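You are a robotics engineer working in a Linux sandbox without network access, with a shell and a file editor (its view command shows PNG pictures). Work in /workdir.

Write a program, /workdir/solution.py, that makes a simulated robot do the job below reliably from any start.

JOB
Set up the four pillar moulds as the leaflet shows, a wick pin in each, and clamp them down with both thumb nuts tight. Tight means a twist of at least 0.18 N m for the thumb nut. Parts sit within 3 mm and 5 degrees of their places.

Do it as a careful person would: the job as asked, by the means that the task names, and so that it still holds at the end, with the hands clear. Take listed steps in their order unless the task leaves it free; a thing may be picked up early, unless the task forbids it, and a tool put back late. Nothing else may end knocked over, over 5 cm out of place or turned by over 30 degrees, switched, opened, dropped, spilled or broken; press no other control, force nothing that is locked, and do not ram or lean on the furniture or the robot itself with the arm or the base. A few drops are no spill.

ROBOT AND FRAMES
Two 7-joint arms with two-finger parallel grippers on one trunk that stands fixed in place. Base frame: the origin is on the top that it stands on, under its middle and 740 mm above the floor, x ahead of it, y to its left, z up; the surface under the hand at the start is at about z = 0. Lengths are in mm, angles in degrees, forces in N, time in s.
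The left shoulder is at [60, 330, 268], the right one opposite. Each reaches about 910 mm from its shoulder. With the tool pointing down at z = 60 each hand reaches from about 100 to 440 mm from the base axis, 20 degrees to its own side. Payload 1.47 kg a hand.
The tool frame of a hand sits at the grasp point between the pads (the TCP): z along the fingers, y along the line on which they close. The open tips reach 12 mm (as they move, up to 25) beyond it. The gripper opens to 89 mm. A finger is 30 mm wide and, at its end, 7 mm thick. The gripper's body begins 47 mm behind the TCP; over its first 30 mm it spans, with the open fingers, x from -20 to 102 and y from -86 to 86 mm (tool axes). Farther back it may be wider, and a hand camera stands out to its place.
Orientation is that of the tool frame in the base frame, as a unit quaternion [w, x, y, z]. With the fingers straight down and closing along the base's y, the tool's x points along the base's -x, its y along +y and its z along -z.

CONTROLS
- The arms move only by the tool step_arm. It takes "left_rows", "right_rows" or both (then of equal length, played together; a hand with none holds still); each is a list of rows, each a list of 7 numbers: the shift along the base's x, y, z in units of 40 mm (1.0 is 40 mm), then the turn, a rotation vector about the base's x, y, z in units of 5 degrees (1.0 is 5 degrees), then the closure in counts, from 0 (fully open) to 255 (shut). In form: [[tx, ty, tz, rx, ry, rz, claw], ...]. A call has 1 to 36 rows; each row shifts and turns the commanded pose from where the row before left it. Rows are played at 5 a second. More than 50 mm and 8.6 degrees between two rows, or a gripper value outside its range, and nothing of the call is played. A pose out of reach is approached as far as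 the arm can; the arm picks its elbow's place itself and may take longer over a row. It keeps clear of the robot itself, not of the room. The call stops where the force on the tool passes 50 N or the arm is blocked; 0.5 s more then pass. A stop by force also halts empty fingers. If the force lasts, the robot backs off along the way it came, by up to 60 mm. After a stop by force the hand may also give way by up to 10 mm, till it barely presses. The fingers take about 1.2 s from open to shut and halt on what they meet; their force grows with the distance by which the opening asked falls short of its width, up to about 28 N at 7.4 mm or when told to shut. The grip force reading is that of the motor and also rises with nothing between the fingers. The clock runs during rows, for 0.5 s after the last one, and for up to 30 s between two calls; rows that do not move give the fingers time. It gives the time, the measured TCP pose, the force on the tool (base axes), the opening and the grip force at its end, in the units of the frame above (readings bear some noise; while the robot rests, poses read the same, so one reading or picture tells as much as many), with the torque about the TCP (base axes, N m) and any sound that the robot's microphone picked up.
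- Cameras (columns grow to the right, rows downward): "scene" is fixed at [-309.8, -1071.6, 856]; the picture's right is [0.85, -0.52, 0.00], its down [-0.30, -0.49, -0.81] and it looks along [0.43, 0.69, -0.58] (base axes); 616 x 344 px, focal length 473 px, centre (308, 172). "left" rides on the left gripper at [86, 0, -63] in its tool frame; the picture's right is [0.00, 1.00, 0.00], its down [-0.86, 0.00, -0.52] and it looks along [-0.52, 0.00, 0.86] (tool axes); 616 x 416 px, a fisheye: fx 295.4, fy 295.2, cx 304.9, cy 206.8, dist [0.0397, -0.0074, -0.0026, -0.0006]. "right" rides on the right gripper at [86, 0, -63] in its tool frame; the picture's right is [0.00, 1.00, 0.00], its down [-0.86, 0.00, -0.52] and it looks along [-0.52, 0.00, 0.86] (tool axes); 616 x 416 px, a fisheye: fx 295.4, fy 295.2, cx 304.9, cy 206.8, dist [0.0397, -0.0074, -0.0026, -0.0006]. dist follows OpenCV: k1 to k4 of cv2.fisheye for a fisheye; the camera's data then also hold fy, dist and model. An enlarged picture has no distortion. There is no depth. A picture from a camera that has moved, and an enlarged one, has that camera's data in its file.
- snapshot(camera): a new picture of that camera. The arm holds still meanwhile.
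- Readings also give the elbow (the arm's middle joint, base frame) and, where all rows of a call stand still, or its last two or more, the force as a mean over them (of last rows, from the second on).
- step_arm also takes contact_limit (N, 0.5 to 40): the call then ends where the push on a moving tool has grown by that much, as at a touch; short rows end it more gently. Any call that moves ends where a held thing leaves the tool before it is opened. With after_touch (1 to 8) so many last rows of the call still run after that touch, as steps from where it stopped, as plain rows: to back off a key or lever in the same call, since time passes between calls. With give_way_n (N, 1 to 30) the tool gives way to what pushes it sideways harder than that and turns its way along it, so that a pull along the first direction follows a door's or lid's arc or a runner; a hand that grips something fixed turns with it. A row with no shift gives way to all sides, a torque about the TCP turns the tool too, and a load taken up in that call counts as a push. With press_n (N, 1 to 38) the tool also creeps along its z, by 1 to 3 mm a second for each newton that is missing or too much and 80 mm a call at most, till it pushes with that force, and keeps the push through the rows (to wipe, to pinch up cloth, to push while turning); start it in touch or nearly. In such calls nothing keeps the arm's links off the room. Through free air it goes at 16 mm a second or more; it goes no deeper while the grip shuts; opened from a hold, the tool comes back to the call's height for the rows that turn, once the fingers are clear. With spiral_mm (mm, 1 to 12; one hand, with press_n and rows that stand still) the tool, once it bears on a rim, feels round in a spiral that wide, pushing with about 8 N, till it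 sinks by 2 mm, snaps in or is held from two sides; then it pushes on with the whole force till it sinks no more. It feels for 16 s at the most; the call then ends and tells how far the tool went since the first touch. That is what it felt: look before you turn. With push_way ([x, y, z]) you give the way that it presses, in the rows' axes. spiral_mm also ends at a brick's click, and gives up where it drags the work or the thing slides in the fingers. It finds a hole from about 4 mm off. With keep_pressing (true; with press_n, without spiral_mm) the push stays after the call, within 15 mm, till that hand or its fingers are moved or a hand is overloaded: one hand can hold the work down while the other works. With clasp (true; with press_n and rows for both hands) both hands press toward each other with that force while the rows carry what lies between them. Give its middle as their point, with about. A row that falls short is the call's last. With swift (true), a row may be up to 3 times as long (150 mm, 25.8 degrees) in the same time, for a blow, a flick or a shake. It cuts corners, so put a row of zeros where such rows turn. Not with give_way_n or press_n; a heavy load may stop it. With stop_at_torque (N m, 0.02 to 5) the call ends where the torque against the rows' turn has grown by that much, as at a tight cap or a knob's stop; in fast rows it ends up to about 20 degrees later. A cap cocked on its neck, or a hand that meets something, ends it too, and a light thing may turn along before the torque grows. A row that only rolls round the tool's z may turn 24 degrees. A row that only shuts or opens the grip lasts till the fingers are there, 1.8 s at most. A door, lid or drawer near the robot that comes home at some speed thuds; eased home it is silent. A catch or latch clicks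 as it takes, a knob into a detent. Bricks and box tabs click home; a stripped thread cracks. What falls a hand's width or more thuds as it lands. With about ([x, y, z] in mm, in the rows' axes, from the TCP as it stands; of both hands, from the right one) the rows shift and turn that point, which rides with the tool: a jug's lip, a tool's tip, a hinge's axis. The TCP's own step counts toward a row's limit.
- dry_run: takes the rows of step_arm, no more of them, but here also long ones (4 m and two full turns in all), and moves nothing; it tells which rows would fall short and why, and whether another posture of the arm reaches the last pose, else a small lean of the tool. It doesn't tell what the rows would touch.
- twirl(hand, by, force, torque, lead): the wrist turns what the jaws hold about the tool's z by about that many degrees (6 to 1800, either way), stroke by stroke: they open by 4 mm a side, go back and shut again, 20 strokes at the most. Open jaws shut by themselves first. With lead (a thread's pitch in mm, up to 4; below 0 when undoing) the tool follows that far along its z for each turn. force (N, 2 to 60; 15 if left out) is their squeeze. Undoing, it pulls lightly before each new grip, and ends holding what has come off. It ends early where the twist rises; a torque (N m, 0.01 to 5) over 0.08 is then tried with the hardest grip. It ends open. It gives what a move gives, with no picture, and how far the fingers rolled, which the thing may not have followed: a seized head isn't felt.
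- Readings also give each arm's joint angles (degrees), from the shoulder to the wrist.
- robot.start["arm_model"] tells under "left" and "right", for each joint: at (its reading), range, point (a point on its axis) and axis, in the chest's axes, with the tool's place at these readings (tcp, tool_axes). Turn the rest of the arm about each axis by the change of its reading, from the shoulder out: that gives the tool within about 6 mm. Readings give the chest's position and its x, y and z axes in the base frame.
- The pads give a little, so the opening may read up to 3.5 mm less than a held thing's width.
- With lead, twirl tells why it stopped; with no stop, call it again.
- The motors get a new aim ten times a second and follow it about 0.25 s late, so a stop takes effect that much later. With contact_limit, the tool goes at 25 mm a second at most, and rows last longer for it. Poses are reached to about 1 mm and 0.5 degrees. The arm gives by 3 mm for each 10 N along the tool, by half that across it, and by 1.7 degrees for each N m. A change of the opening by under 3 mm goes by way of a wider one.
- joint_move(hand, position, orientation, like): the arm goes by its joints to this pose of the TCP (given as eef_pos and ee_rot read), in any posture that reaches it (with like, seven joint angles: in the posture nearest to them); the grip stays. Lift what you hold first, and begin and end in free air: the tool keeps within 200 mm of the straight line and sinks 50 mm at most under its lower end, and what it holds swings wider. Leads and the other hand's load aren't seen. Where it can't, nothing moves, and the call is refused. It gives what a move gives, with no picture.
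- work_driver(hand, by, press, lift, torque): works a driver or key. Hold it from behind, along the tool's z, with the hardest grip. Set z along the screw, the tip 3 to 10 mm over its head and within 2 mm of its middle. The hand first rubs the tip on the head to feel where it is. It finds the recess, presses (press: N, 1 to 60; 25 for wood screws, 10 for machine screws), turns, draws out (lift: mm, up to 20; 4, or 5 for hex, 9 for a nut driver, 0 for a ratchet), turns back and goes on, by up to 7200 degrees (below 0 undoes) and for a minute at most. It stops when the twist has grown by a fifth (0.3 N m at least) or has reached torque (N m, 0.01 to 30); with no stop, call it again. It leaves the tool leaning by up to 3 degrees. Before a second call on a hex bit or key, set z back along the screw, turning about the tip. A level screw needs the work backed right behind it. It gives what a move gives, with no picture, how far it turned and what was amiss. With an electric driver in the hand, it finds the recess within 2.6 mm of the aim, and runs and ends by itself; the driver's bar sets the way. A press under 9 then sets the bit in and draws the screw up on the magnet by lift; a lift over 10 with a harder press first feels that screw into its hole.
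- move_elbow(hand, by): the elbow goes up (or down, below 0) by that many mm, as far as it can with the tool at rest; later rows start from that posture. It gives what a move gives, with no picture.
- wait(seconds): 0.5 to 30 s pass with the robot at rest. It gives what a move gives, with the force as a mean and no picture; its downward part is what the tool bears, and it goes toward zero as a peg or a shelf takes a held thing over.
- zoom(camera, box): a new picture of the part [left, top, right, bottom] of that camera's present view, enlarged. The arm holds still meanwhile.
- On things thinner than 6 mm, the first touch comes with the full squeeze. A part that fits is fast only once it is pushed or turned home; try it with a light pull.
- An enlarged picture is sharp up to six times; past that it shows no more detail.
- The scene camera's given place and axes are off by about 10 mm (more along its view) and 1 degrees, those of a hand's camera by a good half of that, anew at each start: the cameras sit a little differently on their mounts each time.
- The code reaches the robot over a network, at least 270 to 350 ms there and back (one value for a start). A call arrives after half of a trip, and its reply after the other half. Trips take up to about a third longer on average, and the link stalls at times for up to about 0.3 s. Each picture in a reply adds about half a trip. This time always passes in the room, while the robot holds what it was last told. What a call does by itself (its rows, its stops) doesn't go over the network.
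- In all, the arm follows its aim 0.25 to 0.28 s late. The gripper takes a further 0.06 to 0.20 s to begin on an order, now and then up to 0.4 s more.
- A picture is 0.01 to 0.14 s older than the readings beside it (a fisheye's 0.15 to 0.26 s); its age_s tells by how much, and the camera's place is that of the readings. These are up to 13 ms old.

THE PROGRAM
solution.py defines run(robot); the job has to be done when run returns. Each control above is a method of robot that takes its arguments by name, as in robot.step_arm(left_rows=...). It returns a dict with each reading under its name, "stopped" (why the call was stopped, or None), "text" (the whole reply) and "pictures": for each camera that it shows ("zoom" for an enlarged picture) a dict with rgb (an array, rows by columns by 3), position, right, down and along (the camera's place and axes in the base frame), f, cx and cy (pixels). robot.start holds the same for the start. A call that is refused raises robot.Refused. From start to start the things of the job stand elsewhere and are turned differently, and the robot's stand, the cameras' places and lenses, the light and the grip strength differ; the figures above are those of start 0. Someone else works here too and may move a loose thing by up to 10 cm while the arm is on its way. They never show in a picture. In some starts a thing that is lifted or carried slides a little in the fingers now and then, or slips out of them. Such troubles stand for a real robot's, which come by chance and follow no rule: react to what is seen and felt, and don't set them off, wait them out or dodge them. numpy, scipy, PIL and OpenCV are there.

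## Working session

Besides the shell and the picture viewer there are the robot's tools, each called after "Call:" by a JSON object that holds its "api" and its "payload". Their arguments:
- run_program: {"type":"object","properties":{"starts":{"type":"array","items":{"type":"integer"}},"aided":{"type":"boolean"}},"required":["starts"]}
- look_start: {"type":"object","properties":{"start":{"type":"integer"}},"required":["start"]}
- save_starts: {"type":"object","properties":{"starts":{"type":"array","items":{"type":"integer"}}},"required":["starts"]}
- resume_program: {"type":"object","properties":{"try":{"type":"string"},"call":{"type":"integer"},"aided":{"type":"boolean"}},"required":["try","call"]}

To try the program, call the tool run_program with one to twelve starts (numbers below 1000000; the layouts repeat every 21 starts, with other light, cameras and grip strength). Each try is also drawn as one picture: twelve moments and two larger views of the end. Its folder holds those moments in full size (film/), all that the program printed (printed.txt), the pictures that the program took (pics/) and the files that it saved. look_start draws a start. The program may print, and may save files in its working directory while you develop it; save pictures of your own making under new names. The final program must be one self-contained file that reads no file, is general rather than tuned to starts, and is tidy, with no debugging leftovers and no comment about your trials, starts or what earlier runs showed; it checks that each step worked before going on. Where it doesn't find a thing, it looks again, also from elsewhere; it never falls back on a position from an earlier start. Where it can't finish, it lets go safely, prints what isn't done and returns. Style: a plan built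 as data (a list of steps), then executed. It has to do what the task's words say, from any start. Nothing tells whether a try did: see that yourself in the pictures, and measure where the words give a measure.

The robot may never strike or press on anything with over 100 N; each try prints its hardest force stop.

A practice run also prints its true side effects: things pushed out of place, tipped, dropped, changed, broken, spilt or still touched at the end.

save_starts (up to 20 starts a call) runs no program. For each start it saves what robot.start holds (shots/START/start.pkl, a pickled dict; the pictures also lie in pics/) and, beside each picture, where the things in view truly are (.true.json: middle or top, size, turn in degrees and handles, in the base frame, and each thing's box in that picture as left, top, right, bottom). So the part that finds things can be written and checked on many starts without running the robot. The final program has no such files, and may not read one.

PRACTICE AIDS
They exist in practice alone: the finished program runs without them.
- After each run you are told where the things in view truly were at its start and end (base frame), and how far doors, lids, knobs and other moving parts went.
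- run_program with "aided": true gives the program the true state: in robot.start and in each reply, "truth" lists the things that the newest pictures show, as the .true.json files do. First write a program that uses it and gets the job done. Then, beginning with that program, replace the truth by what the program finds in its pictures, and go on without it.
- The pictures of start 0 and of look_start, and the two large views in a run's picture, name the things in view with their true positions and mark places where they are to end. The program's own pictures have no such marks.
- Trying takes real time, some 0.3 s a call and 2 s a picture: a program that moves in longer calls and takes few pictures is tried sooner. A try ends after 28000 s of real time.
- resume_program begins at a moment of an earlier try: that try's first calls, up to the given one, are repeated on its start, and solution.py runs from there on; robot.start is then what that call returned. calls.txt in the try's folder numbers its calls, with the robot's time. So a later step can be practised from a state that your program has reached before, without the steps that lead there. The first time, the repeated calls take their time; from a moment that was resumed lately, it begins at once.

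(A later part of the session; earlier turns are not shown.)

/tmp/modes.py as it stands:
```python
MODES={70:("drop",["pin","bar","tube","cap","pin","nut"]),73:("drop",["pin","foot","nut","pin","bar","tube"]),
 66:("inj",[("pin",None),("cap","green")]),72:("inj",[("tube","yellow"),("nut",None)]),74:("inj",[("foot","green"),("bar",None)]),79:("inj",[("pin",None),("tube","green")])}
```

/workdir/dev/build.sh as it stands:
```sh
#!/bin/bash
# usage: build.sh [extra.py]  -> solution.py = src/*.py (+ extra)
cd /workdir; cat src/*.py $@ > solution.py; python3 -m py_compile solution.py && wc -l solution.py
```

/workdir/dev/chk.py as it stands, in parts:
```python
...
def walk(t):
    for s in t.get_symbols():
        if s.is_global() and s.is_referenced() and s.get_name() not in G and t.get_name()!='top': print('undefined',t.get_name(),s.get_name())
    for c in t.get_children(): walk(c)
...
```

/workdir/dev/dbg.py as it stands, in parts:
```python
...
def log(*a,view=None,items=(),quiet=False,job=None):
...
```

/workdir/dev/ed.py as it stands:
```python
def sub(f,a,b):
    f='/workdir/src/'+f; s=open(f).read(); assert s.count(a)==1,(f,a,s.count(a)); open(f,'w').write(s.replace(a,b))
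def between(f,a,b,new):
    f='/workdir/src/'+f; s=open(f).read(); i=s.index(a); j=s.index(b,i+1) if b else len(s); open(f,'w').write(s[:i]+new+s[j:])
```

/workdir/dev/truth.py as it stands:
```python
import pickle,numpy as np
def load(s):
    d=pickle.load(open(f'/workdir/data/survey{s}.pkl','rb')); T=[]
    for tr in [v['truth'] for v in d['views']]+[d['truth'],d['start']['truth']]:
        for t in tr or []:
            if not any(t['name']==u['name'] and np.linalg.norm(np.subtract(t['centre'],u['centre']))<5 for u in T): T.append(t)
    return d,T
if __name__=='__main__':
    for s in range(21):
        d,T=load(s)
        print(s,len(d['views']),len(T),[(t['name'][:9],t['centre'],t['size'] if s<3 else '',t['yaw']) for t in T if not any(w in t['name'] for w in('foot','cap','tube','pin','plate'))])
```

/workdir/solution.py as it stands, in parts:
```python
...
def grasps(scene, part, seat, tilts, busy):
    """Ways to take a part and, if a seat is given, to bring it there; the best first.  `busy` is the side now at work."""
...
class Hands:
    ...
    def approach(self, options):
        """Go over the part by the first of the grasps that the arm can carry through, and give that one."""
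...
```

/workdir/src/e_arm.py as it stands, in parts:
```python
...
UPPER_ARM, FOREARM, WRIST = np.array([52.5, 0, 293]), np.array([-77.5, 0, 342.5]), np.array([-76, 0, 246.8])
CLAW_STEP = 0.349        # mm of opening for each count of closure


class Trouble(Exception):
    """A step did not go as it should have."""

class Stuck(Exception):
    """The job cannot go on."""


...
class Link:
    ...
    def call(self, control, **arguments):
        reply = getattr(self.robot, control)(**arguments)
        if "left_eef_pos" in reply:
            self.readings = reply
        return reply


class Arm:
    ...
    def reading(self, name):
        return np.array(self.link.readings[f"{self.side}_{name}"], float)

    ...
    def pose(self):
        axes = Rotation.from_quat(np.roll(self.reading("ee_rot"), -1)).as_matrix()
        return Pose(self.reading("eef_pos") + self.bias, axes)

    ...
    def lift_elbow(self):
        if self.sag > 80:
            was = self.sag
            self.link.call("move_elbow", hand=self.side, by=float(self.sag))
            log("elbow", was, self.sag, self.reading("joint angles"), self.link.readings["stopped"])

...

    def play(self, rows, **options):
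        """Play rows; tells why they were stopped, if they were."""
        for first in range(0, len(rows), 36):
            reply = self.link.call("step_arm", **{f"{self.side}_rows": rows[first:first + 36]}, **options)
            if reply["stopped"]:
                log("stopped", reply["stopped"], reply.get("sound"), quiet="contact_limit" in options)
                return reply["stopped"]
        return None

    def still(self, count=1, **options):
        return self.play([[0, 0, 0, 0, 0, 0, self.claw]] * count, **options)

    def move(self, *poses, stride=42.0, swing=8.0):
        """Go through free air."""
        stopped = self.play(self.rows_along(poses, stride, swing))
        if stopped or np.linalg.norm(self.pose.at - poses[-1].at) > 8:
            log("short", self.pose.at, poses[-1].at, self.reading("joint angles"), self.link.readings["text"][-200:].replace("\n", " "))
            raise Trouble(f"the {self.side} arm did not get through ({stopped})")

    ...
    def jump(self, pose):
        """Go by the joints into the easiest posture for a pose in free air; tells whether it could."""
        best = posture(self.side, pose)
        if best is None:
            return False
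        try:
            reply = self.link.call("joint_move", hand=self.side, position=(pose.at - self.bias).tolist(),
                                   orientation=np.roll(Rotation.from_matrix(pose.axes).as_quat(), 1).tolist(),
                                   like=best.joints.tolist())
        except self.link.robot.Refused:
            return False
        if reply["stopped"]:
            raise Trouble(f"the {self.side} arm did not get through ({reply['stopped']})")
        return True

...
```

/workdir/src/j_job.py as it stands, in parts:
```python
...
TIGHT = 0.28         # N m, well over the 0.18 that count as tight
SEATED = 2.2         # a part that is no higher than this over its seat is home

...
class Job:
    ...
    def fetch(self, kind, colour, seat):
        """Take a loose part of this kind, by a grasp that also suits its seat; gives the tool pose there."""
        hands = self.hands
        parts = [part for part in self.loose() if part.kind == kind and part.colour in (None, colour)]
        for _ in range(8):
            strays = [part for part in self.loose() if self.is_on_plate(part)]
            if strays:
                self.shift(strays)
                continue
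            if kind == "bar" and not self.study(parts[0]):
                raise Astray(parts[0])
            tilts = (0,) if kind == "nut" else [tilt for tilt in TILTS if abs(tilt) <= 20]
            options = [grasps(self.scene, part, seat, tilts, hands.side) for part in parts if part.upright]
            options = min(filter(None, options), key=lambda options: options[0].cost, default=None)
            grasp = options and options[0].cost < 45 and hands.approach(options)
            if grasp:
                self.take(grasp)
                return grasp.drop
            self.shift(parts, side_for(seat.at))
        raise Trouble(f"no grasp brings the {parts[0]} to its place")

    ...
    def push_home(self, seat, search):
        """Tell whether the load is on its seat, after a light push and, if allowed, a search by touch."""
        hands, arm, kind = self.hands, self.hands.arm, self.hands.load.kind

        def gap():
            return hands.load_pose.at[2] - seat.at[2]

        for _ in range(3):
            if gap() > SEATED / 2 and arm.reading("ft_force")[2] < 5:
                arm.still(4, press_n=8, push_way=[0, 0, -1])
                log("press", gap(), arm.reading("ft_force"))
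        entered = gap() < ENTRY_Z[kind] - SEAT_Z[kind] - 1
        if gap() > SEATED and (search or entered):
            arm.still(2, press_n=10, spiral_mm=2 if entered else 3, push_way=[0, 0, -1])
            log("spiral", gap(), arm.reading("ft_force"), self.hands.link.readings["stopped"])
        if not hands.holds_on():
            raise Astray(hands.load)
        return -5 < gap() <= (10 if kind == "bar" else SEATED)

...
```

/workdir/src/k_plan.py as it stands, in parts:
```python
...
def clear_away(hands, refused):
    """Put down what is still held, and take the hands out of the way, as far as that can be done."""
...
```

```bash
cd /workdir; cat src/k_plan.py
```

```text
# ------------------------------------------------------------------ the plan

@dataclass(eq=False)
class Step:
    action: object       # the method of Job that does it
    kind: str
    place: object = None
    done: bool = False

    def __str__(self):
        where = {-STUD_AT: " at the red end", STUD_AT: " at the blue end", None: ""}.get(self.place, f" of the {self.place} mould")
        return f"{self.action.__name__.replace('_', ' ')} the {self.kind}{where}"


def make_plan():
    """The leaflet's steps.  The nuts are tightened in turn, and the first once more."""
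    return [*(Step(Job.set_in, kind, colour) for kind in ("foot", "pin", "tube", "cap") for colour in COLOURS),
            Step(Job.set_in, "bar"),
            *(Step(action, "nut", stud) for stud in (-STUD_AT, STUD_AT) for action in (Job.screw_on, Job.run_down)),
            *(Step(Job.tighten, "nut", stud) for stud in (STUD_AT, -STUD_AT, STUD_AT))]


ATTEMPTS = 6


def remaining(job, plan):
    """The steps still to do; one whose part is no longer in its place is open again."""
    for step in plan:
        step.done = (step.kind, step.place) in job.filled and (step.done or step.action in (Job.set_in, Job.screw_on))
    return [step for step in plan if not step.done]


def work(job, plan):
    """Do the first open step till none is left."""
    failures = dict.fromkeys(plan, 0)
    trouble = None
    while remaining(job, plan):
        step = remaining(job, plan)[0]
        try:
            if trouble:
                job.recover(trouble)
                trouble = None
            else:
                log("STEP", step, job=job)
                step.action(job, step.kind, step.place)
                step.done = True
                job.vouched.clear()
        except Trouble as new:
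            print(f"{step}: {new}")
            log("TROUBLE", new)
            trouble = new
            failures[step] += 1
            if failures[step] >= ATTEMPTS:
                raise Stuck(f"could not {step}") from new


def clear_away(hands, refused):
    """Put down what is still held, and take the hands out of the way, as far as that can be done."""
    def put_down():
        if hands.load and hands.holds_on():
            hands.put_aside()

    def set_down_here():
        if hands.load and hands.holds_on():
            hands.arm.feel(hands.arm.pose.shifted(-UP * hands.arm.pose.at[2]), 4)
            hands.let_go()
        hands.load = None

    for action in (hands.withdraw, put_down, set_down_here, hands.withdraw, hands.park):
        try:
            action()
        except (Trouble, refused) as reason:
            print(f"While clearing away: {reason}.")


def run(robot):
    job, plan = Job(robot), make_plan()
    try:
        survey(job.hands)
        work(job, plan)
    except (Stuck, Trouble, robot.Refused) as reason:
        print(f"Stopped: {reason}.")
    clear_away(job.hands, robot.Refused)
    undone = dict.fromkeys(map(str, remaining(job, plan)))
    print(f"Not done: {'; '.join(undone)}." if undone else "The moulds are set up and clamped.")
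```

```bash
cd /workdir; ls runs; du -sh runs; cat dev/lg.sh; cat dev/ed.py; grep -n -B8 -A6 "^short" runs/029_start114/log.txt | cut -c1-420; echo ======; grep -n -B8 -A6 "^short" runs/029_start124/log.txt | cut -c1-420
```

```text
002_start1
004_start1
005_start1
006_start1
007_start3
008_start0
009_start1
009_start2
009_start3
009_start4
009_start5
009_start6
009_start7
009_start8
010_start10
010_start11
010_start12
010_start13
010_start14
010_start15
010_start16
010_start17
010_start18
010_start19
010_start20
010_start9
011_start1
012_start1
012_start10
012_start15
012_start7
013_start1
014_start1
015_start1
015_start2
015_start3
015_start4
016_start1
017_start1
018_start1
018_start10
018_start15
018_start7
019_start7
020_start1
020_start24
020_start25
020_start26
020_start27
020_start29
020_start30
020_start32
020_start33
020_start34
020_start35
020_start42
021_start16
021_start17
021_start18
021_start2
021_start20
025_start100
025_start103
025_start65
025_start77
025_start85
025_start86
025_start88
025_start89
025_start90
025_start92
025_start95
025_start97
026_start101
026_start106
026_start107
026_start128
026_start77
026_start84
026_start87
026_start91
026_start93
026_start94
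026_start96
026_start99
027_start91
028_start106
028_start13
028_start22
028_start91
029_start105
029_start106
029_start110
029_start111
029_start114
029_start118
029_start119
029_start121
029_start123
029_start124
029_start125
029_start91
2.3G	runs
#!/bin/bash
# lg.sh RUN [from-pattern] : compact log
f=/workdir/runs/$1/log.txt
if [ -n "$2" ]; then sed -n "/$2/,\$p" $f; else cat $f; fi | cut -c1-150 | grep -v "^station\|^close" | awk '/^dry/{d++; if(d<=1)print; next}{d=0; print}' | head -${3:-60}
def sub(f,a,b):
    f='/workdir/src/'+f; s=open(f).read(); assert s.count(a)==1,(f,a,s.count(a)); open(f,'w').write(s.replace(a,b))
def between(f,a,b,new):
    f='/workdir/src/'+f; s=open(f).read(); i=s.index(a); j=s.index(b,i+1) if b else len(s); open(f,'w').write(s[:i]+new+s[j:])
79-ready [ 0.28 -0.35  0.3 ] [ 0.2   0.29 -0.05] 
80-touch [ 0.48 -0.35 -0.1 ] [ 0.4 -0.1  1.6] 
81-check [ 0.03 -0.28 -0.64] 0.92 0.83 [039]
82-STEP set in the foot of the blue mould call 168 t=338
83-== blue foot left 32.31 0.0 -210.0 30.0 345.4 [ 13. -46.  17. 167.   8.  88. -11.] 
84-see blue foot [0.27 0.42 0.  ] 0.93 [040]
85-see blue foot [ 1.26 -0.97  0.  ] 0.69 [041]
86-grip 39.3 25.0 [-0.42 -0.71  0.89] [-0.3 -1.   1.2] 
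87:short [199.69 206.32  90.83] [ 324.14 -236.76  101.42] [ 16.1 -17.7  29.5 157.5   5.   68.  -10.9] 2] right_elbow: [59.4, -303.8, 565.4] left joints allow a turn about the tool's z of: [170.0, -220.0] chest position: [0.0, -0.1, 268.1] chest axes: [[1.0, 0.0, 0.0], [0.0, 1.0, 0.0], [0.0, 0.0, 1.0]] 
88-TROUBLE the left arm did not get through (None) 
89-hold [-1.18 -0.4   1.02] [ 0.   -0.38  0.  ] 0.91 0.91 [042]
90-down [ 0.81 -0.54  0.77] 0.76 [ 0.1  0.  -0.3] 
91-STEP set in the foot of the blue mould call 199 t=388
92-== blue foot right 22.87 0.0 50.0 20.0 409.0 [  38.   56.   56.   74.  -61.   59. -130.] 
93-see blue foot [ 0.34 -0.58  0.  ] 0.99 [043]
======
340-dry 21 left hand would fall short: row 16 (row 16: the arm would meet the robot's body; short by 20.0 mm and 0.0 degrees; another posture of the arm reaches the last pose) 
341-dry 22 left hand would fall short: row 17 (row 17: the arm would meet the robot's body; short by 20.0 mm and 0.0 degrees; another posture of the arm reaches the last pose) 
342-dry 24 left hand would fall short: row 19 (row 19: the arm would meet the robot's body; short by 20.0 mm and 0.0 degrees; another posture of the arm reaches the last pose) 
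343-dry 22 left hand would fall short: row 17 (row 17: the arm would meet the robot's body; short by 20.0 mm and 0.0 degrees; another posture of the arm reaches the last pose) 
344-== nut left 50.82 0.0 10.0 0.0 1366.2 [  19.  -66.   12.  176.   12.   70. -151.] 
345-see nut [-0.29 -0.92  0.  ] 1.0 [123]
346-see nut [0.23 0.21 0.  ] 0.94 [124]
347-grip 27.8 28.0 [ 0.65 -0.91 -0.61] [ 0.3 -1.2  0.1] 
348:short [ 245.38 -126.08  172.57] [301.63 -99.08 199.67] [ 175.3  -48.3  -90.   113.6  -51.1   74.4 -105.4] .3] right_elbow: [54.7, -303.7, 565.4] left joints allow a turn about the tool's z of: [70.0, -280.0] chest position: [0.1, -0.0, 268.1] chest axes: [[1.0, 0.0, 0.0], [0.0, 1.0, 0.0], [0.0, 0.0, 1.0]] 
349-TROUBLE the left arm did not get through (None) 
350-hold [-0.14 -0.49  0.05] [-0.   -0.45 -0.  ] 0.85 0.85 [125]
351-down [-0.17  0.05 -0.18] -0.18 [0.7 0.1 0.2] 
352-elbow 126.71 8.44 [-25.4 -19.4 -35.1 107.8 -11.3  88.4  11.3] None 
353-STEP screw on the nut at the blue end call 737 t=1414
354-elbow 115.63 6.39 [ 42.6 -41.4  19.1 165.5  15.4  55.3  48.4] None 
```

```bash
cd /workdir; cat dev/lib.py; cat dev/x_mix.py; cat dev/modes.py; cat dev/chk.py
```

```text
import glob,sys,os,pickle,time
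os.environ.setdefault('OMP_NUM_THREADS','1')
def log(*a,**k): pass
for f in sorted(glob.glob('/workdir/src/*.py')): exec(compile(open(f).read(),f,'exec'))
sys.path.insert(0,'/workdir/dev')
from truth import load
np.set_printoptions(precision=2,suppress=True,linewidth=170)
def overlay(view,items,scale=1):
    im=cv2.resize(view.rgb,None,fx=scale,fy=scale,interpolation=cv2.INTER_CUBIC).copy()
    m=cv2.resize(view.open_pixels,None,fx=scale,fy=scale,interpolation=cv2.INTER_NEAREST)
    cv2.drawContours(im,cv2.findContours(m,cv2.RETR_LIST,cv2.CHAIN_APPROX_NONE)[0],-1,(0,255,255),1)
    for shape,pose in items:
        P=shape.seen_from(pose.inverse().apply(view.eye.at),np.linalg.norm(view.eye.at-pose.at)<.45*view.focal[0])[0]
        for u,v in (view.project(pose.apply(P))+.5)*scale-.5:
            if 0<=u<im.shape[1] and 0<=v<im.shape[0]: cv2.circle(im,(int(round(u)),int(round(v))),1,(255,0,255),-1)
    return im
def save(ims,cols=3,out='/tmp/t.png'):
    h=max(i.shape[0] for i in ims); w=max(i.shape[1] for i in ims); cols=min(cols,len(ims)); rows=(len(ims)+cols-1)//cols
    W=np.zeros((h*rows,w*cols,3),np.uint8)
    for k,i in enumerate(ims):
        if i.ndim==2: i=np.dstack([i]*3)
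        W[k//cols*h:k//cols*h+i.shape[0],k%cols*w:k%cols*w+i.shape[1]]=np.clip(i,0,255)
    cv2.imwrite(out,W[...,::-1])

def getv(run,n):
    d=pickle.load(open(f'/workdir/runs/{run}/v{n:03d}.pkl','rb')); d['rgb']=cv2.imdecode(d['rgb'],1); m=Mount(); m.error=d['error']; return View(d,m,d['opening']),[Pose(*p) for p in d['poses']]
def crop(v,items,c,half,scale):
    im=overlay(v,items,scale); u=(v.project(np.array(c,float))*scale).astype(int); h=half*scale
    im=cv2.copyMakeBorder(im,h,h,h,h,0); return im[max(u[1],0):u[1]+2*h,max(u[0],0):u[0]+2*h]
def survey_views(s):
    d,T=load(s); M={k:Mount() for k in SIDES}
    for k,e in pickle.load(open(f'/workdir/data/mount{s}.pkl','rb')).items(): M[k].error=e
    return [View(v['pic'],M[v['hand']]) for v in d['views']],T
def mosaic(V,z=0):
    L=[from_above(v,v.rgb,z) for v in V]; g=np.stack(np.meshgrid(MAP_X,MAP_Y),-1)
    D=np.array([np.where(seen,np.linalg.norm(g-v.eye.at[:2],axis=2),1e4) for v,(im,seen) in zip(V,L)])
    A=np.array([im for im,_ in L]); k=D.argmin(0)
    return np.take_along_axis(A,k[None,...,None],0)[0]*(D.min(0)<1e4)[...,None].astype(np.uint8)
def survey_parts(s):
    P,L=pickle.load(open(f'/workdir/data/parts{s}.pkl','rb')); return [Part(k,c,Pose(a,x)) for k,c,a,x in P],Pose(*L)
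def load_state(run,call):
    S=pickle.load(open(f'/workdir/runs/{run}/s{call:04d}.pkl','rb')); sc=Scene()
    sc.parts=[Part(k,c,Pose(*p)) for k,c,p in S['parts']]; sc.leaflet=Pose(*S['leaflet'])
    c=sc.clutter; c.counts[:,1]=2*(np.unpackbits(S['solid'])[:np.prod(S['shape'])].reshape(S['shape'])[:26]==0); c.forget([])
    return sc,S
def height_map(sc):
    h=sc.clutter.solid.sum(0)*12; im=cv2.applyColorMap(np.uint8(np.clip(h,0,255)),cv2.COLORMAP_JET)[...,::-1].copy(); im[h==0]=255
    for b in sc.blocks()+ROBOT_BLOCKS: im[np.abs(b.beside(sc.clutter.map))<2.5]=0
    return cv2.resize(im,None,fx=2,fy=2,interpolation=cv2.INTER_NEAREST).transpose(1,0,2)[::-1,::-1]
def why(sc,part,side,tool,play=7):
    pts=np.vstack([tool.apply(hand_points(open_width(part,g),5)) for g in (0,play)])
    blocks=[b for b in sc.blocks([part]) if not b.is_under(part.pose.at)]
    back,along,up=sc.leaflet.inverse().apply(pts).T; s,c=np.sin(np.radians(LEAFLET_LEAN)),np.cos(np.radians(LEAFLET_LEAN))
    P=[posture(side,tool.shifted(UP*r)) for r in (0,160)]
    return dict(spin=spin(side,tool),parts=min(b.distance(pts).min() for b in blocks),robot=min(b.distance(pts).min() for b in ROBOT_BLOCKS),
      leaf=outside(up*s-back*c,np.abs(along)-LEAFLET_HALF,up-LEAFLET_LENGTH*c).min()-3,wall=sc.leaflet.at[0]+LEAFLET_DEPTH-pts[:,0].max(),clut=sc.clutter.distance(pts).min(),
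      arm=min(arm_room(side,pts+UP*r) for r in (0,110)),low=pts[:,2].min(),strain=max(p.strain for p in P) if all(P) else -1)
def run_views(run,S=None):
    V=[];sides=[]
    for l in open(f'/workdir/runs/{run}/log.txt'):
        if l.startswith('station'): sides.append((l.split()[1],int(l.split('[')[-1].split(']')[0])))
        elif l.startswith('found'): break
    M={s:Mount() for s in SIDES}
    for side,n in sides:
        v=getv(run,n)[0]; v.mount=M[side]
        if S: v.mount.error=S['arms'][side][0]; v.open_pixels=v.mask_hand()
        V.append(v)
    return V,M
def first_state(run): return load_state(run,int(sorted(glob.glob(f'/workdir/runs/{run}/s0*.pkl'))[0][-8:-4]))
def rough_views(run):
    """station views with the mounts as they are after the first calibration (cached)"""
    views,M=run_views(run); f=f'/workdir/data/rough_{run}.pkl'
    if not os.path.exists(f):
        learn_mounts(list(M.values()), views, rough_rings(views), ((16, 0.3), (6, 0.5), (3, 0.7))); pickle.dump({k:m.error for k,m in M.items()},open(f,'wb'))
    for k,e in pickle.load(open(f,'rb')).items(): M[k].error=e
    for v in views: v.open_pixels=v.mask_hand()
    return views
import types
def job_of(sc,S):
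    j=Job.__new__(Job); j.scene=sc; j.hands=types.SimpleNamespace(side=S['side'],load=None,scene=sc); j.filled={k:sc.parts[i] for k,i in S['filled'].items()}; j.lost=[]; j.vouched=[]; return j
def states(run): return [int(f[-8:-4]) for f in sorted(glob.glob(f'/workdir/runs/{run}/s[0-9]*.pkl'))]
import os,traceback
INJECT=[]; RNG=np.random.default_rng(0)
_travel=Hands.travel
def _dropping(self,goal):
    if self.load and INJECT and INJECT[0][0]==self.load.kind and (INJECT[0][1] in (None,self.load.colour)):
        INJECT.pop(0); arm=self.arm; poses=self.route(goal)
        if poses:
            rows=arm.rows_along(poses); k=int(RNG.integers(1,max(len(rows)-2,2))); rows=[list(r) for r in rows[:k+2]]
            for r in rows[k:]: r[6]=float(max(0,(FULL_OPENING-self.load.width-25)/CLAW_STEP))
            arm.play(rows); arm.still(2) if False else None
            arm.play([[0,0,0,0,0,0,rows[-1][6]]]*2); arm.set_fingers(0)
            log("INJECT",self.load,self.load_pose.at,k,len(poses),arm.opening)
            raise Trouble("dropped on purpose")
    _travel(self,goal)
Hands.travel=_dropping
def drop_tests(job,kinds):
    hands,sc=job.hands,job.scene
    for kind in kinds:
        colour=COLOURS[RNG.integers(4)]; place={"nut":STUD_AT,"bar":None}.get(kind,colour)
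        INJECT[:]=[(kind,None)]; trouble=None; part=None; log("STEP drop",kind,colour,job=job)
        try:
          for n in range(7):
            try:
                if trouble:
                    job.recover(trouble); trouble=None
                if part is None or INJECT:
                    seat=job.seat(kind,place); drop=job.fetch(kind,colour,seat); part=hands.load
                    hands.travel(hands.tool_for(seat,drop).shifted(UP*(152-seat.at[2])))
                else:
                    log("STEP regain",part,part.pose.at,part.pose.lean,job=job)
                    for _ in range(6):
                        if part.upright and sc.plate.blocks()[0].beside(part.outline(part.pose)).min()>=0: break
                        job.shift([part]); 
                        if kind=="bar" and not job.study(part): raise Astray(part)
                    if not job.study(part) or not part.upright: raise Astray(part)
                    log("RESULT ok",part,n); job.vouched.clear(); break
            except Trouble as t:
                log("TROUBLE",t); trouble=t
          else: raise Stuck("too many")
        except Stuck as t:
            log("RESULT fail",part,t,job=job)
            if hands.load: return
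            job.lost.clear()
            if part: sc.parts.remove(part)
_work=work
def work(job,plan):
    global RNG
    start=int(os.getcwd().split('start')[-1]); RNG=np.random.default_rng(start)
    mode=MODES.get(start); log("MODE",start,mode)
    if mode and mode[0]=="drop": return drop_tests(job,mode[1])
    if mode: INJECT[:]=mode[1]
    _work(job,plan)
MODES={}
import ast,builtins,symtable
src=open('/workdir/solution.py').read()
st=symtable.symtable(src,'s','exec'); G={s.get_name() for s in st.get_symbols() if s.is_assigned() or s.is_imported() or s.is_namespace()}|set(dir(builtins))
def walk(t):
    for s in t.get_symbols():
        if s.is_global() and s.is_referenced() and s.get_name() not in G and t.get_name()!='top': print('undefined',t.get_name(),s.get_name())
    for c in t.get_children(): walk(c)
walk(st)
T=ast.parse(src); defs={n.name for n in ast.walk(T) if isinstance(n,(ast.FunctionDef,ast.ClassDef))}|{t.id for n in T.body if isinstance(n,ast.Assign) for x in n.targets for t in ast.walk(x) if isinstance(t,ast.Name)}
used={n.id for n in ast.walk(T) if isinstance(n,ast.Name) and isinstance(n.ctx,ast.Load)}|{n.attr for n in ast.walk(T) if isinstance(n,ast.Attribute)}
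print('unused:',sorted(d for d in defs-used if not d.startswith('__')))
```

```bash
cd /workdir; awk '$1>=178 && $1<=200' runs/029_start114/joints.txt | cut -c1-200; echo; awk '$1>=700 && $1<=740' runs/029_start124/joints.txt | cut -c1-200; sed -n 325,345p runs/029_start124/log.txt | cut -c1-200
```

```text
178 355 step_arm left | 153 277 37 | 12 -23 22 175 10 57 -8 | -12 327 557 | -0 -1 1 | 
179 356 step_arm left | 152 276 49 | 13 -27 22 174 10 62 -8 | -32 330 550 | 0 0 -0 | 
181 358 step_arm left | 153 278 75 | 12 -34 22 173 11 70 -10 | -65 335 537 | 0 0 0 | 
182 360 step_arm left | 200 206 90 | 16 -18 30 158 5 68 -11 | 8 319 562 | -0 -0 -0 | 
183 361 step_arm left | 200 206 111 | 17 -22 28 156 6 73 -12 | -8 325 559 | 0 -1 -0 | 
184 363 step_arm left | 201 205 249 | 18 -34 23 141 4 100 -16 | -62 346 537 | 1 0 -0 | 
186 368 step_arm left | 318 350 101 | -0 -8 9 148 -16 66 -22 | 72 321 564 | -0 -0 0 | 
188 370 step_arm left | 315 346 66 | -0 -3 9 150 -17 59 -20 | 93 325 562 | 0 -0 -1 | 
189 371 step_arm left | 317 346 66 | -1 -3 9 150 -17 59 -19 | 99 321 561 | -1 0 -1 | 
190 372 step_arm left | 317 346 66 | -0 -2 9 150 -17 60 -20 | 100 321 562 | 0 -0 -1 | 
191 373 step_arm left | 317 347 66 | -1 -3 9 150 -17 59 -20 | 98 321 562 | 0 -1 -0 | 
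192 376 step_arm left | 318 346 37 | -1 3 8 150 -20 54 -17 | 125 325 558 | 0 0 -0 | stopped in row 14 (left hand): the force on the tool changed by as muc
193 378 step_arm left | 318 346 37 | -1 3 8 151 -20 54 -17 | 129 321 558 | 1 0 0 | 
194 379 step_arm left | 318 347 77 | -0 -5 9 150 -16 61 -20 | 90 324 565 | -1 -0 0 | 
196 385 step_arm left | 200 700 379 | -37 -17 -26 108 -8 88 8 | 13 323 561 | -0 0 1 | 
197 386 step_arm left | 200 699 380 | -37 -17 -26 108 -8 88 8 | 13 323 561 | 0 -1 0 | 
198 387 step_arm left | 200 699 380 | -37 -17 -26 108 -8 88 8 | 13 323 561 | 0 0 -0 | 
199 389 joint_move left | 201 700 379 | -74 -15 4 108 1 87 -0 | 58 304 564 | 0 0 -0 | 

712 1365 step_arm left | 230 251 183 | 13 -65 11 169 10 76 -145 | -180 375 439 | 0 -0 1 | 
713 1366 step_arm left | 217 242 140 | 19 -66 12 176 12 70 -151 | -178 395 433 | -0 0 0 | 
715 1369 step_arm left | 217 242 49 | 68 -71 -68 181 -68 70 -101 | 5 597 384 | -1 1 0 | 
717 1372 step_arm left | 217 243 29 | 72 -72 -79 181 -78 72 -97 | 22 608 368 | 0 0 0 | 
718 1373 step_arm left | 217 241 29 | 72 -72 -78 181 -79 71 -97 | 21 605 370 | -0 -0 -0 | 
719 1374 step_arm left | 218 241 29 | 73 -71 -78 180 -79 71 -96 | 30 609 373 | 0 -1 0 | 
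720 1376 step_arm left | 218 241 42 | 72 -74 -73 180 -74 74 -98 | 22 608 366 | -0 0 -1 | 
722 1382 step_arm left | 245 -127 172 | 175 -48 -90 114 -51 74 -105 | 279 297 461 | -0 0 -0 | 
723 1383 step_arm left | 245 -127 192 | 175 -47 -88 112 -49 76 -106 | 280 298 468 | 1 1 0 | 
724 1384 step_arm left | 245 -127 250 | 174 -44 -83 106 -45 83 -109 | 265 300 484 | 0 -0 -0 | 
726 1392 step_arm left | 184 111 94 | 99 -42 -46 168 -38 50 58 | 124 488 512 | -0 0 -0 | 
728 1394 step_arm left | 183 111 60 | 100 -32 -50 170 -40 39 59 | 124 447 535 | 0 1 0 | 
729 1398 step_arm left | 183 111 29 | 104 -22 -56 171 -42 28 58 | 125 400 553 | 1 0 0 | stopped in row 14 (left hand): the force on the tool changed by as muc
730 1399 step_arm left | 183 111 29 | 104 -22 -56 171 -42 28 58 | 125 400 553 | 0 -0 0 | 
731 1401 step_arm left | 183 110 72 | 99 -36 -48 170 -40 43 58 | 122 464 527 | 1 -0 1 | 
733 1408 step_arm left | 200 700 378 | 35 -61 -52 103 -50 115 47 | -114 503 438 | 1 -0 0 | 
734 1410 move_elbow left | 201 700 377 | -25 -19 -35 108 -11 88 11 | -2 330 556 | -0 0 -1 | 
735 1411 step_arm left | 200 700 380 | -25 -19 -35 107 -11 89 11 | -2 330 556 | 0 -0 0 | 
736 1412 step_arm left | 200 700 380 | -25 -19 -35 107 -11 89 11 | -2 330 556 | 0 1 0 | 
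737 1414 joint_move left | 200 699 380 | -74 -15 4 108 1 87 -0 | 54 303 562 | 0 0 -0 | 
739 1423 step_arm left | 184 111 140 | 2 -67 56 161 51 78 18 | -199 294 412 | 0 -1 0 | 
740 1425 move_elbow left | 184 111 140 | 43 -41 19 166 15 55 48 | -68 422 520 | -1 -0 -0 | 
dry 20 right hand would fall short: row 10, 11, 12, 13, 14, 15, 16, 17 (row 10: the arm would meet the other arm; short by 6.0 mm and 1.0 degrees; another posture of the arm reaches the last pose) 
dry 25 right hand would fall short: row 15, 16, 17, 18, 19, 20, 21, 22 (row 15: the arm would meet the other arm; short by 9.0 mm and 1.0 degrees; another posture of the arm reaches the last pose) 
dry 20 right hand would fall short: row 10, 11, 12, 13, 14, 15, 16 (row 10: the arm would meet the other arm; short by 21.0 mm and 3.0 degrees; another posture of the arm reaches the last pose) 
dry 18 right hand would fall short: row 8, 9, 10, 11, 12, 13, 14, 15 (row 8: the arm would meet the other arm; short by 5.0 mm and 1.0 degrees; another posture of the arm reaches the last pose) 
dry 20 right hand would fall short: row 10, 11, 12, 13, 14, 15, 16, 17 (row 10: the arm would meet the other arm; short by 6.0 mm and 1.0 degrees; another posture of the arm reaches the last pose) 
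dry 25 right hand would fall short: row 15, 16, 17, 18, 19, 20, 21, 22 (row 15: the arm would meet the other arm; short by 9.0 mm and 1.0 degrees; another posture of the arm reaches the last pose) 
dry 20 right hand would fall short: row 10, 11, 12, 13, 14, 15, 16 (row 10: the arm would meet the other arm; short by 21.0 mm and 3.0 degrees; another posture of the arm reaches the last pose) 
dry 21 left hand would fall short: row 16 (row 16: the arm would meet the robot's body; short by 20.0 mm and 0.0 degrees; another posture of the arm reaches the last pose) 
dry 22 left hand would fall short: row 17 (row 17: the arm would meet the robot's body; short by 20.0 mm and 0.0 degrees; another posture of the arm reaches the last pose) 
dry 22 left hand would fall short: row 17 (row 17: the arm would meet the robot's body; short by 20.0 mm and 0.0 degrees; another posture of the arm reaches the last pose) 
dry 20 left hand would fall short: row 15 (row 15: the arm would meet the robot's body; short by 20.0 mm and 0.0 degrees; another posture of the arm reaches the last pose) 
dry 21 left hand would fall short: row 16 (row 16: the arm would meet the robot's body; short by 20.0 mm and 0.0 degrees; another posture of the arm reaches the last pose) 
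dry 22 left hand would fall short: row 17 (row 17: the arm would meet the robot's body; short by 20.0 mm and 0.0 degrees; another posture of the arm reaches the last pose) 
dry 22 left hand would fall short: row 17 (row 17: the arm would meet the robot's body; short by 20.0 mm and 0.0 degrees; another posture of the arm reaches the last pose) 
dry 20 left hand would fall short: row 15 (row 15: the arm would meet the robot's body; short by 20.0 mm and 0.0 degrees; another posture of the arm reaches the last pose) 
dry 21 left hand would fall short: row 16 (row 16: the arm would meet the robot's body; short by 20.0 mm and 0.0 degrees; another posture of the arm reaches the last pose) 
dry 22 left hand would fall short: row 17 (row 17: the arm would meet the robot's body; short by 20.0 mm and 0.0 degrees; another posture of the arm reaches the last pose) 
dry 24 left hand would fall short: row 19 (row 19: the arm would meet the robot's body; short by 20.0 mm and 0.0 degrees; another posture of the arm reaches the last pose) 
dry 22 left hand would fall short: row 17 (row 17: the arm would meet the robot's body; short by 20.0 mm and 0.0 degrees; another posture of the arm reaches the last pose) 
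== nut left 50.82 0.0 10.0 0.0 1366.2 [  19.  -66.   12.  176.   12.   70. -151.] 
see nut [-0.29 -0.92  0.  ] 1.0 [123]
```

```bash
cd /workdir; for r in runs/029_*; do echo "$r: $(grep -c TROUBLE $r/log.txt) troubles; $(grep -c '^dry' $r/log.txt) dry; $(grep -c '^spiral' $r/log.txt) spirals; t=$(tail -1 $r/joints.txt | cut -d' ' -f1,2)"; grep TROUBLE $r/log.txt | cut -c1-100; done; grep -h "^press\|^spiral" runs/029_*/log.txt | awk '{print $1, int($2*2)/2}' | sort | uniq -c
```

```text
runs/029_start105: 0 troubles; 0 dry; 1 spirals; t=685 1610
runs/029_start106: 0 troubles; 30 dry; 1 spirals; t=740 1588
runs/029_start110: 0 troubles; 41 dry; 3 spirals; t=742 1572
runs/029_start111: 1 troubles; 0 dry; 2 spirals; t=700 1627
TROUBLE the yellow foot is not where it was 
runs/029_start114: 1 troubles; 0 dry; 1 spirals; t=744 1643
TROUBLE the left arm did not get through (None) 
runs/029_start118: 1 troubles; 0 dry; 0 spirals; t=708 1612
TROUBLE the yellow foot is not where it was 
runs/029_start119: 0 troubles; 0 dry; 1 spirals; t=665 1494
runs/029_start121: 0 troubles; 0 dry; 0 spirals; t=696 1612
runs/029_start123: 0 troubles; 0 dry; 1 spirals; t=692 1638
runs/029_start124: 1 troubles; 76 dry; 0 spirals; t=822 1748
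TROUBLE the left arm did not get through (None) 
runs/029_start125: 1 troubles; 0 dry; 1 spirals; t=753 1625
TROUBLE the left arm did not get through (stopped in row 17 (left hand): the held thing left the too
runs/029_start91: 2 troubles; 2 dry; 1 spirals; t=836 1880
TROUBLE the red foot is not on its seat 
TROUBLE the green foot is not where it was 
      4 press -0.5
      1 press -1
     27 press 0
      4 press 0.5
      5 press 2
      1 press 2.5
      4 press 3
      2 press 3.5
      3 press 4
      2 press 4.5
      1 press 5.5
      1 press 6
      1 press 7
      1 press 7.5
      1 press 9.5
      4 spiral -0.5
      3 spiral -1
      1 spiral -1.5
      1 spiral 0
      3 spiral 0.5
```

```bash
cd /workdir; ls runs/029_start114 | grep -v '^[ovs][0-9]'; sed -n 176,186p runs/029_start114/calls.txt | cut -c1-400; echo; sed -n 712,724p runs/029_start124/calls.txt | cut -c1-400; grep -n "^dry" runs/029_start110/log.txt | cut -c1-220 | head -8;  grep -n "^dry" runs/029_start106/log.txt | cut -c1-220 | head -5
```

```text
calls.txt
film
film.png
joints.txt
log.txt
pics
printed.txt
solution.py
176 351.2 s step_arm
177 352.8 s step_arm
178 354.8 s step_arm
179 356.1 s step_arm
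180 357.0 s dry_run
181 358.0 s step_arm
182 360.1 s step_arm
183 361.4 s step_arm
184 363.0 s step_arm
185 363.9 s dry_run
186 367.8 s step_arm

712 1364.7 s step_arm
713 1366.2 s step_arm
714 1366.5 s snapshot
715 1368.9 s step_arm
716 1369.2 s snapshot
717 1371.5 s step_arm
718 1372.6 s step_arm
719 1374.2 s step_arm
720 1375.5 s step_arm
721 1376.1 s dry_run
722 1381.8 s step_arm
723 1383.0 s step_arm
724 1384.3 s step_arm
190:dry 19 left hand would fall short: row 15 (row 15: the arm is stretched; short by 20.0 mm and 0.0 degrees; another posture of the arm reaches the last pose) 
191:dry 21 left hand would fall short: row 17 (row 17: the arm is stretched; short by 26.0 mm and 0.0 degrees; another posture of the arm reaches the last pose) 
192:dry 24 left hand would fall short: row 20 (row 20: the arm is stretched; short by 31.0 mm and 0.0 degrees; another posture of the arm reaches the last pose) 
193:dry 22 left hand would fall short: row 18 (row 18: the arm is stretched; short by 30.0 mm and 0.0 degrees; another posture of the arm reaches the last pose) 
194:dry 22 left hand would fall short: row 18 (row 18: the arm is stretched; short by 34.0 mm and 0.0 degrees; another posture of the arm reaches the last pose) 
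195:dry 24 left hand would fall short: row 20 (row 20: the arm is stretched; short by 22.0 mm and 0.0 degrees; another posture of the arm reaches the last pose) 
196:dry 24 left hand would fall short: row 20 (row 20: the arm is stretched; short by 20.0 mm and 0.0 degrees; another posture of the arm reaches the last pose) 
197:dry 24 left hand would fall short: row 20 (row 20: the arm is stretched; short by 19.0 mm and 0.0 degrees; another posture of the arm reaches the last pose) 
211:dry 24 left hand would fall short: row 21 (row 21: the arm is stretched; short by 11.0 mm and 0.0 degrees; another posture of the arm reaches the last pose) 
212:dry 25 left hand would fall short: row 22 (row 22: the arm is stretched; short by 11.0 mm and 0.0 degrees; another posture of the arm reaches the last pose) 
213:dry 24 left hand would fall short: row 21 (row 21: the arm is stretched; short by 15.0 mm and 0.0 degrees; another posture of the arm reaches the last pose) 
214:dry 25 left hand would fall short: row 22 (row 22: the arm is stretched; short by 20.0 mm and 0.0 degrees; another posture of the arm reaches the last pose) 
215:dry 24 left hand would fall short: row 21 (row 21: the arm is stretched; short by 9.0 mm and 0.0 degrees; another posture of the arm reaches the last pose) 
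```

```bash
cd /workdir; python3 - <<'E'
import glob,re,collections
D=collections.defaultdict(list)
for f in sorted(glob.glob('runs/02[569]_*/log.txt')):
    kind=None; seq=[]
    for l in open(f):
        w=l.split()
        if l.startswith('STEP'): kind=w[4] if w[1]=='set' else 'nut'; seq=[]
        if l.startswith('touch'):
            seq=[('t',float(re.findall(r'-?[\d.]+',l)[2]))]
        if l.startswith('press'): seq.append(('p',float(w[1])))
        if l.startswith('spiral'): seq.append(('s',float(w[1])))
        if l.startswith('check') and seq:
            v=[float(x) for x in re.findall(r'-?\d+\.?\d*',l)[:5]]
            D[kind].append((seq[-1][1],seq,v,f[5:-8])); seq=[]
import numpy as np
for k,L in D.items():
    g=np.array([x[0] for x in L]); print(k,len(L),np.percentile(g,[0,5,50,95,100]).round(2))
    for x in L:
        if x[0]>0.9 and k!='bar': print('   ',x[1:])
E
```

```text
foot 146 [-1.24 -0.62 -0.02  0.98  2.06]
    ([('t', 4.03), ('p', 2.02), ('p', 1.93)], [0.76, -0.68, 2.7, 5.05, 0.85], '025_start103')
    ([('t', 1.87), ('p', 1.55)], [0.15, 0.54, 0.31, 0.46, 0.97], '025_start103')
    ([('t', 3.1), ('p', 1.82)], [-0.67, -2.64, 2.48, 2.52, 0.67], '025_start77')
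    ([('t', 2.06), ('p', 1.87)], [0.45, -3.14, 2.63, 2.43, 0.74], '025_start95')
    ([('t', 1.01)], [0.91, 1.19, 1.48, 1.31, 0.96], '026_start87')
    ([('t', 1.1)], [1.63, -0.4, 1.2, 1.99, 0.87], '026_start91')
    ([('t', 1.02)], [0.02, 0.47, 0.99, 1.72, 0.91], '026_start99')
    ([('t', 3.55), ('p', 2.06)], [0.78, 1.12, 2.47, 5.24, 0.75], '029_start91')
pin 144 [-3.3  -0.69  0.01  0.81  2.19]
    ([('t', 5.89), ('p', 2.49), ('p', 2.19)], [-0.25, -0.74, 0.12, 0.13, 0.95], '025_start65')
    ([('t', 1.03)], [-0.78, -1.58, -1.21, 0.34, 0.96], '025_start65')
    ([('t', 1.69), ('p', 1.59)], [0.04, 0.76, -0.45, 0.13, 0.93], '026_start101')
    ([('t', 6.71), ('p', 3.41), ('p', 3.21), ('s', 1.91)], [0.12, -1.02, -0.17, 0.25, 0.97], '026_start107')
    ([('t', 6.28), ('p', 2.58), ('p', 2.48), ('s', 0.98)], [-0.73, 1.09, -1.18, 0.75, 0.9], '029_start110')
tube 144 [-1.58 -0.98 -0.49  0.16  2.02]
    ([('t', 2.52), ('p', 2.32), ('s', 2.02)], [0.92, 0.29, -0.75, 0.63, 0.93], '026_start107')
    ([('t', 1.66), ('p', 1.55)], [0.25, -1.52, -1.52, 0.54, 0.97], '026_start99')
cap 144 [-0.6  -0.29  0.24  0.71  1.06]
    ([('t', 0.95)], [-0.59, -0.11, 0.36, 1.43, 0.89], '025_start86')
    ([('t', 1.13), ('p', 0.93)], [0.41, -2.45, 0.61, 0.6, 0.94], '025_start89')
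    ([('t', 1.01)], [-0.15, 0.26, 0.62, 1.79, 0.89], '026_start106')
    ([('t', 1.06)], [-1.65, -0.15, 0.33, 0.16, 0.91], '026_start94')
    ([('t', 1.19), ('p', 0.98)], [0.21, 0.73, 0.57, 1.23, 0.96], '026_start96')
bar 35 [-1.56 -0.96  0.06  0.98  2.09]
```

```bash
cd /workdir; grep -h "Stopped\|While clearing" runs/*/printed.txt | cut -c1-120 | sort | uniq -c | sort -rn | head -20
cat > /tmp/e.py <<'E'
exec(open('/workdir/dev/ed.py').read())
sub('e_arm.py','''class Stuck(Exception):
''','''class Refusal(Trouble):
    """The robot did not take a call."""


class Stuck(Exception):
''')
sub('e_arm.py','''        reply = getattr(self.robot, control)(**arguments)
''','''        try:
            reply = getattr(self.robot, control)(**arguments)
        except self.robot.Refused as reason:
            raise Refusal(f"{control} was refused ({reason})") from reason
''')
sub('e_arm.py','except self.link.robot.Refused:','except Refusal:')
sub('e_arm.py','''            was = self.sag
''','')
sub('e_arm.py','log("elbow", was, self.sag,','log("elbow", self.sag,')
between('e_arm.py','    def play(self','    def still(','''    def play(self, rows, **options):
        """Play rows; tells why they were stopped, if they were."""
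        for first in range(0, len(rows), MOST_ROWS):
            batch = rows[first:first + MOST_ROWS]
            aim = self.pose.at + 40 * np.sum(batch, axis=0)[:3]
            reply = self.link.call("step_arm", **{f"{self.side}_rows": batch}, **options)
            if reply["stopped"]:
                log("stopped", reply["stopped"], reply.get("sound"), quiet="contact_limit" in options)
                return reply["stopped"]
            if not options and np.linalg.norm(self.pose.at - aim) > 8:
                log("short", self.pose.at, aim, len(batch), self.reading("joint angles"), reply["text"][:500].replace("\\n", " "))
                return "it fell short"
        return None

''')
between('e_arm.py','        if stopped or np.linalg.norm(self.pose.at - poses[-1].at) > 8:','            raise Trouble(f"the {self.side} arm did not get through ({stopped})")','''        if stopped:
''')
sub('e_arm.py','''CLAW_STEP = 0.349        # mm of opening for each count of closure
''','''CLAW_STEP = 0.349        # mm of opening for each count of closure
MOST_ROWS = 36           # in one call
''')
sub('j_job.py','''            options = [grasps(self.scene, part, seat, tilts, hands.side) for part in parts if part.upright]
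            options = min(filter(None, options), key=lambda options: options[0].cost, default=None)
            grasp = options and options[0].cost < 45 and hands.approach(options)
''','''            options = [[grasp for grasp in grasps(self.scene, part, seat, tilts, hands.side) if grasp.cost < AWKWARD]
                       for part in parts if part.upright]
            options = min(filter(None, options), key=lambda options: options[0].cost, default=None)
            grasp = options and hands.approach(options)
''')
sub('j_job.py','''SEATED = 2.2 ''','''AWKWARD = 45.0       # rather than by a grasp of this cost, a part goes to its seat by way of a free spot
SEATED = 2.2 ''')
sub('j_job.py','''        if gap() > SEATED and (search or entered):
''','''        jammed = gap() > (SEATED / 2 if kind == "foot" else SEATED)       # a foot can stick aslant just short of home
        if jammed and (search or entered):
''')
sub('k_plan.py','def clear_away(hands, refused):','def clear_away(hands):')
sub('k_plan.py','except (Trouble, refused) as reason:','except Exception as reason:')
sub('k_plan.py','''    except (Stuck, Trouble, robot.Refused) as reason:
        print(f"Stopped: {reason}.")
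    clear_away(job.hands, robot.Refused)
''','''    except Exception as reason:          # whatever it was, nothing is to be left in the hands
        log("CRASH", __import__("traceback").format_exc())
        print(f"Stopped: {reason}.")
    clear_away(job.hands)
''')
E
python3 /tmp/e.py
cat > dev/final.py <<'E'
"""src/*.py without the log lines -> solution.py"""
import ast,glob
src=''.join(open(f).read() for f in sorted(glob.glob('/workdir/src/*.py')))
def is_log(n): return isinstance(n,ast.Expr) and isinstance(n.value,ast.Call) and getattr(n.value.func,'id',None)=='log'
drop=set()
for n in ast.walk(ast.parse(src)):
    if is_log(n) or isinstance(n,(ast.For,ast.If)) and not n.orelse and all(map(is_log,n.body)):
        drop|=set(range(n.lineno,n.end_lineno+1))
out=''.join(l for i,l in enumerate(src.splitlines(True),1) if i not in drop)
ast.parse(out); assert 'log(' not in out.replace('np.log(','')
open('/workdir/solution.py','w').write(out); print(len(out.splitlines()),'lines; longest',max(map(len,out.splitlines())),'; over 120:',sum(len(l)>120 for l in out.splitlines()))
E
python3 dev/final.py; python3 dev/chk.py; python3 -m pyflakes solution.py 2>&1 | head; awk 'length>120{print length}' solution.py | sort -n | uniq -c
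```

```text
      3 Stopped: could not set in the bar. Not done: set in the bar; screw on the nut; screw on the nut.
      3 Stopped: could not screw on the nut at the blue end. Not done: screw on the nut at the blue end.
      2 Stopped: could not run down the nut at the red end. Not done: run down the nut at the red end.
      1 Stopped: the nut is nowhere to be seen.
      1 Stopped: the bar is nowhere to be seen.
      1 Stopped: not found: plate. Not done: set in the foot of the red mould.
      1 Stopped: could not tighten the nut at the red end.
      1 Stopped: could not set in the tube at the green mould. Not done: set in the tube at the green mould; set in the tube at 
      1 Stopped: could not set in the pin of the yellow mould. Not done: set in the pin of the yellow mould.
      1 Stopped: could not set in the foot of the yellow mould. Not done: set in the foot of the yellow mould.
      1 Stopped: could not set in the foot of the green mould. Not done: set in the foot of the green mould.
      1 Stopped: could not screw on the nut at the red end.
      1 Stopped: could not screw on the nut at the blue end.
2459 lines; longest 138 ; over 120: 54
unused: ['run']
python3.13: No module named pyflakes
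      7 121
      7 122
     10 123
      3 124
      5 125
      4 126
      4 127
      1 128
      3 129
      1 130
      3 131
      2 134
      2 135
      1 137
      1 138
```

```bash
cd /workdir; rm -rf runs/00* runs/01[0-8]* runs/020* ; rm -f runs/*/pics/*; dev/build.sh dev/dbg.py; python3 dev/chk.py; cp -r src bak/src_030; du -sh runs
```

```text
2530 solution.py
unused: ['run']
1.4G	runs
```

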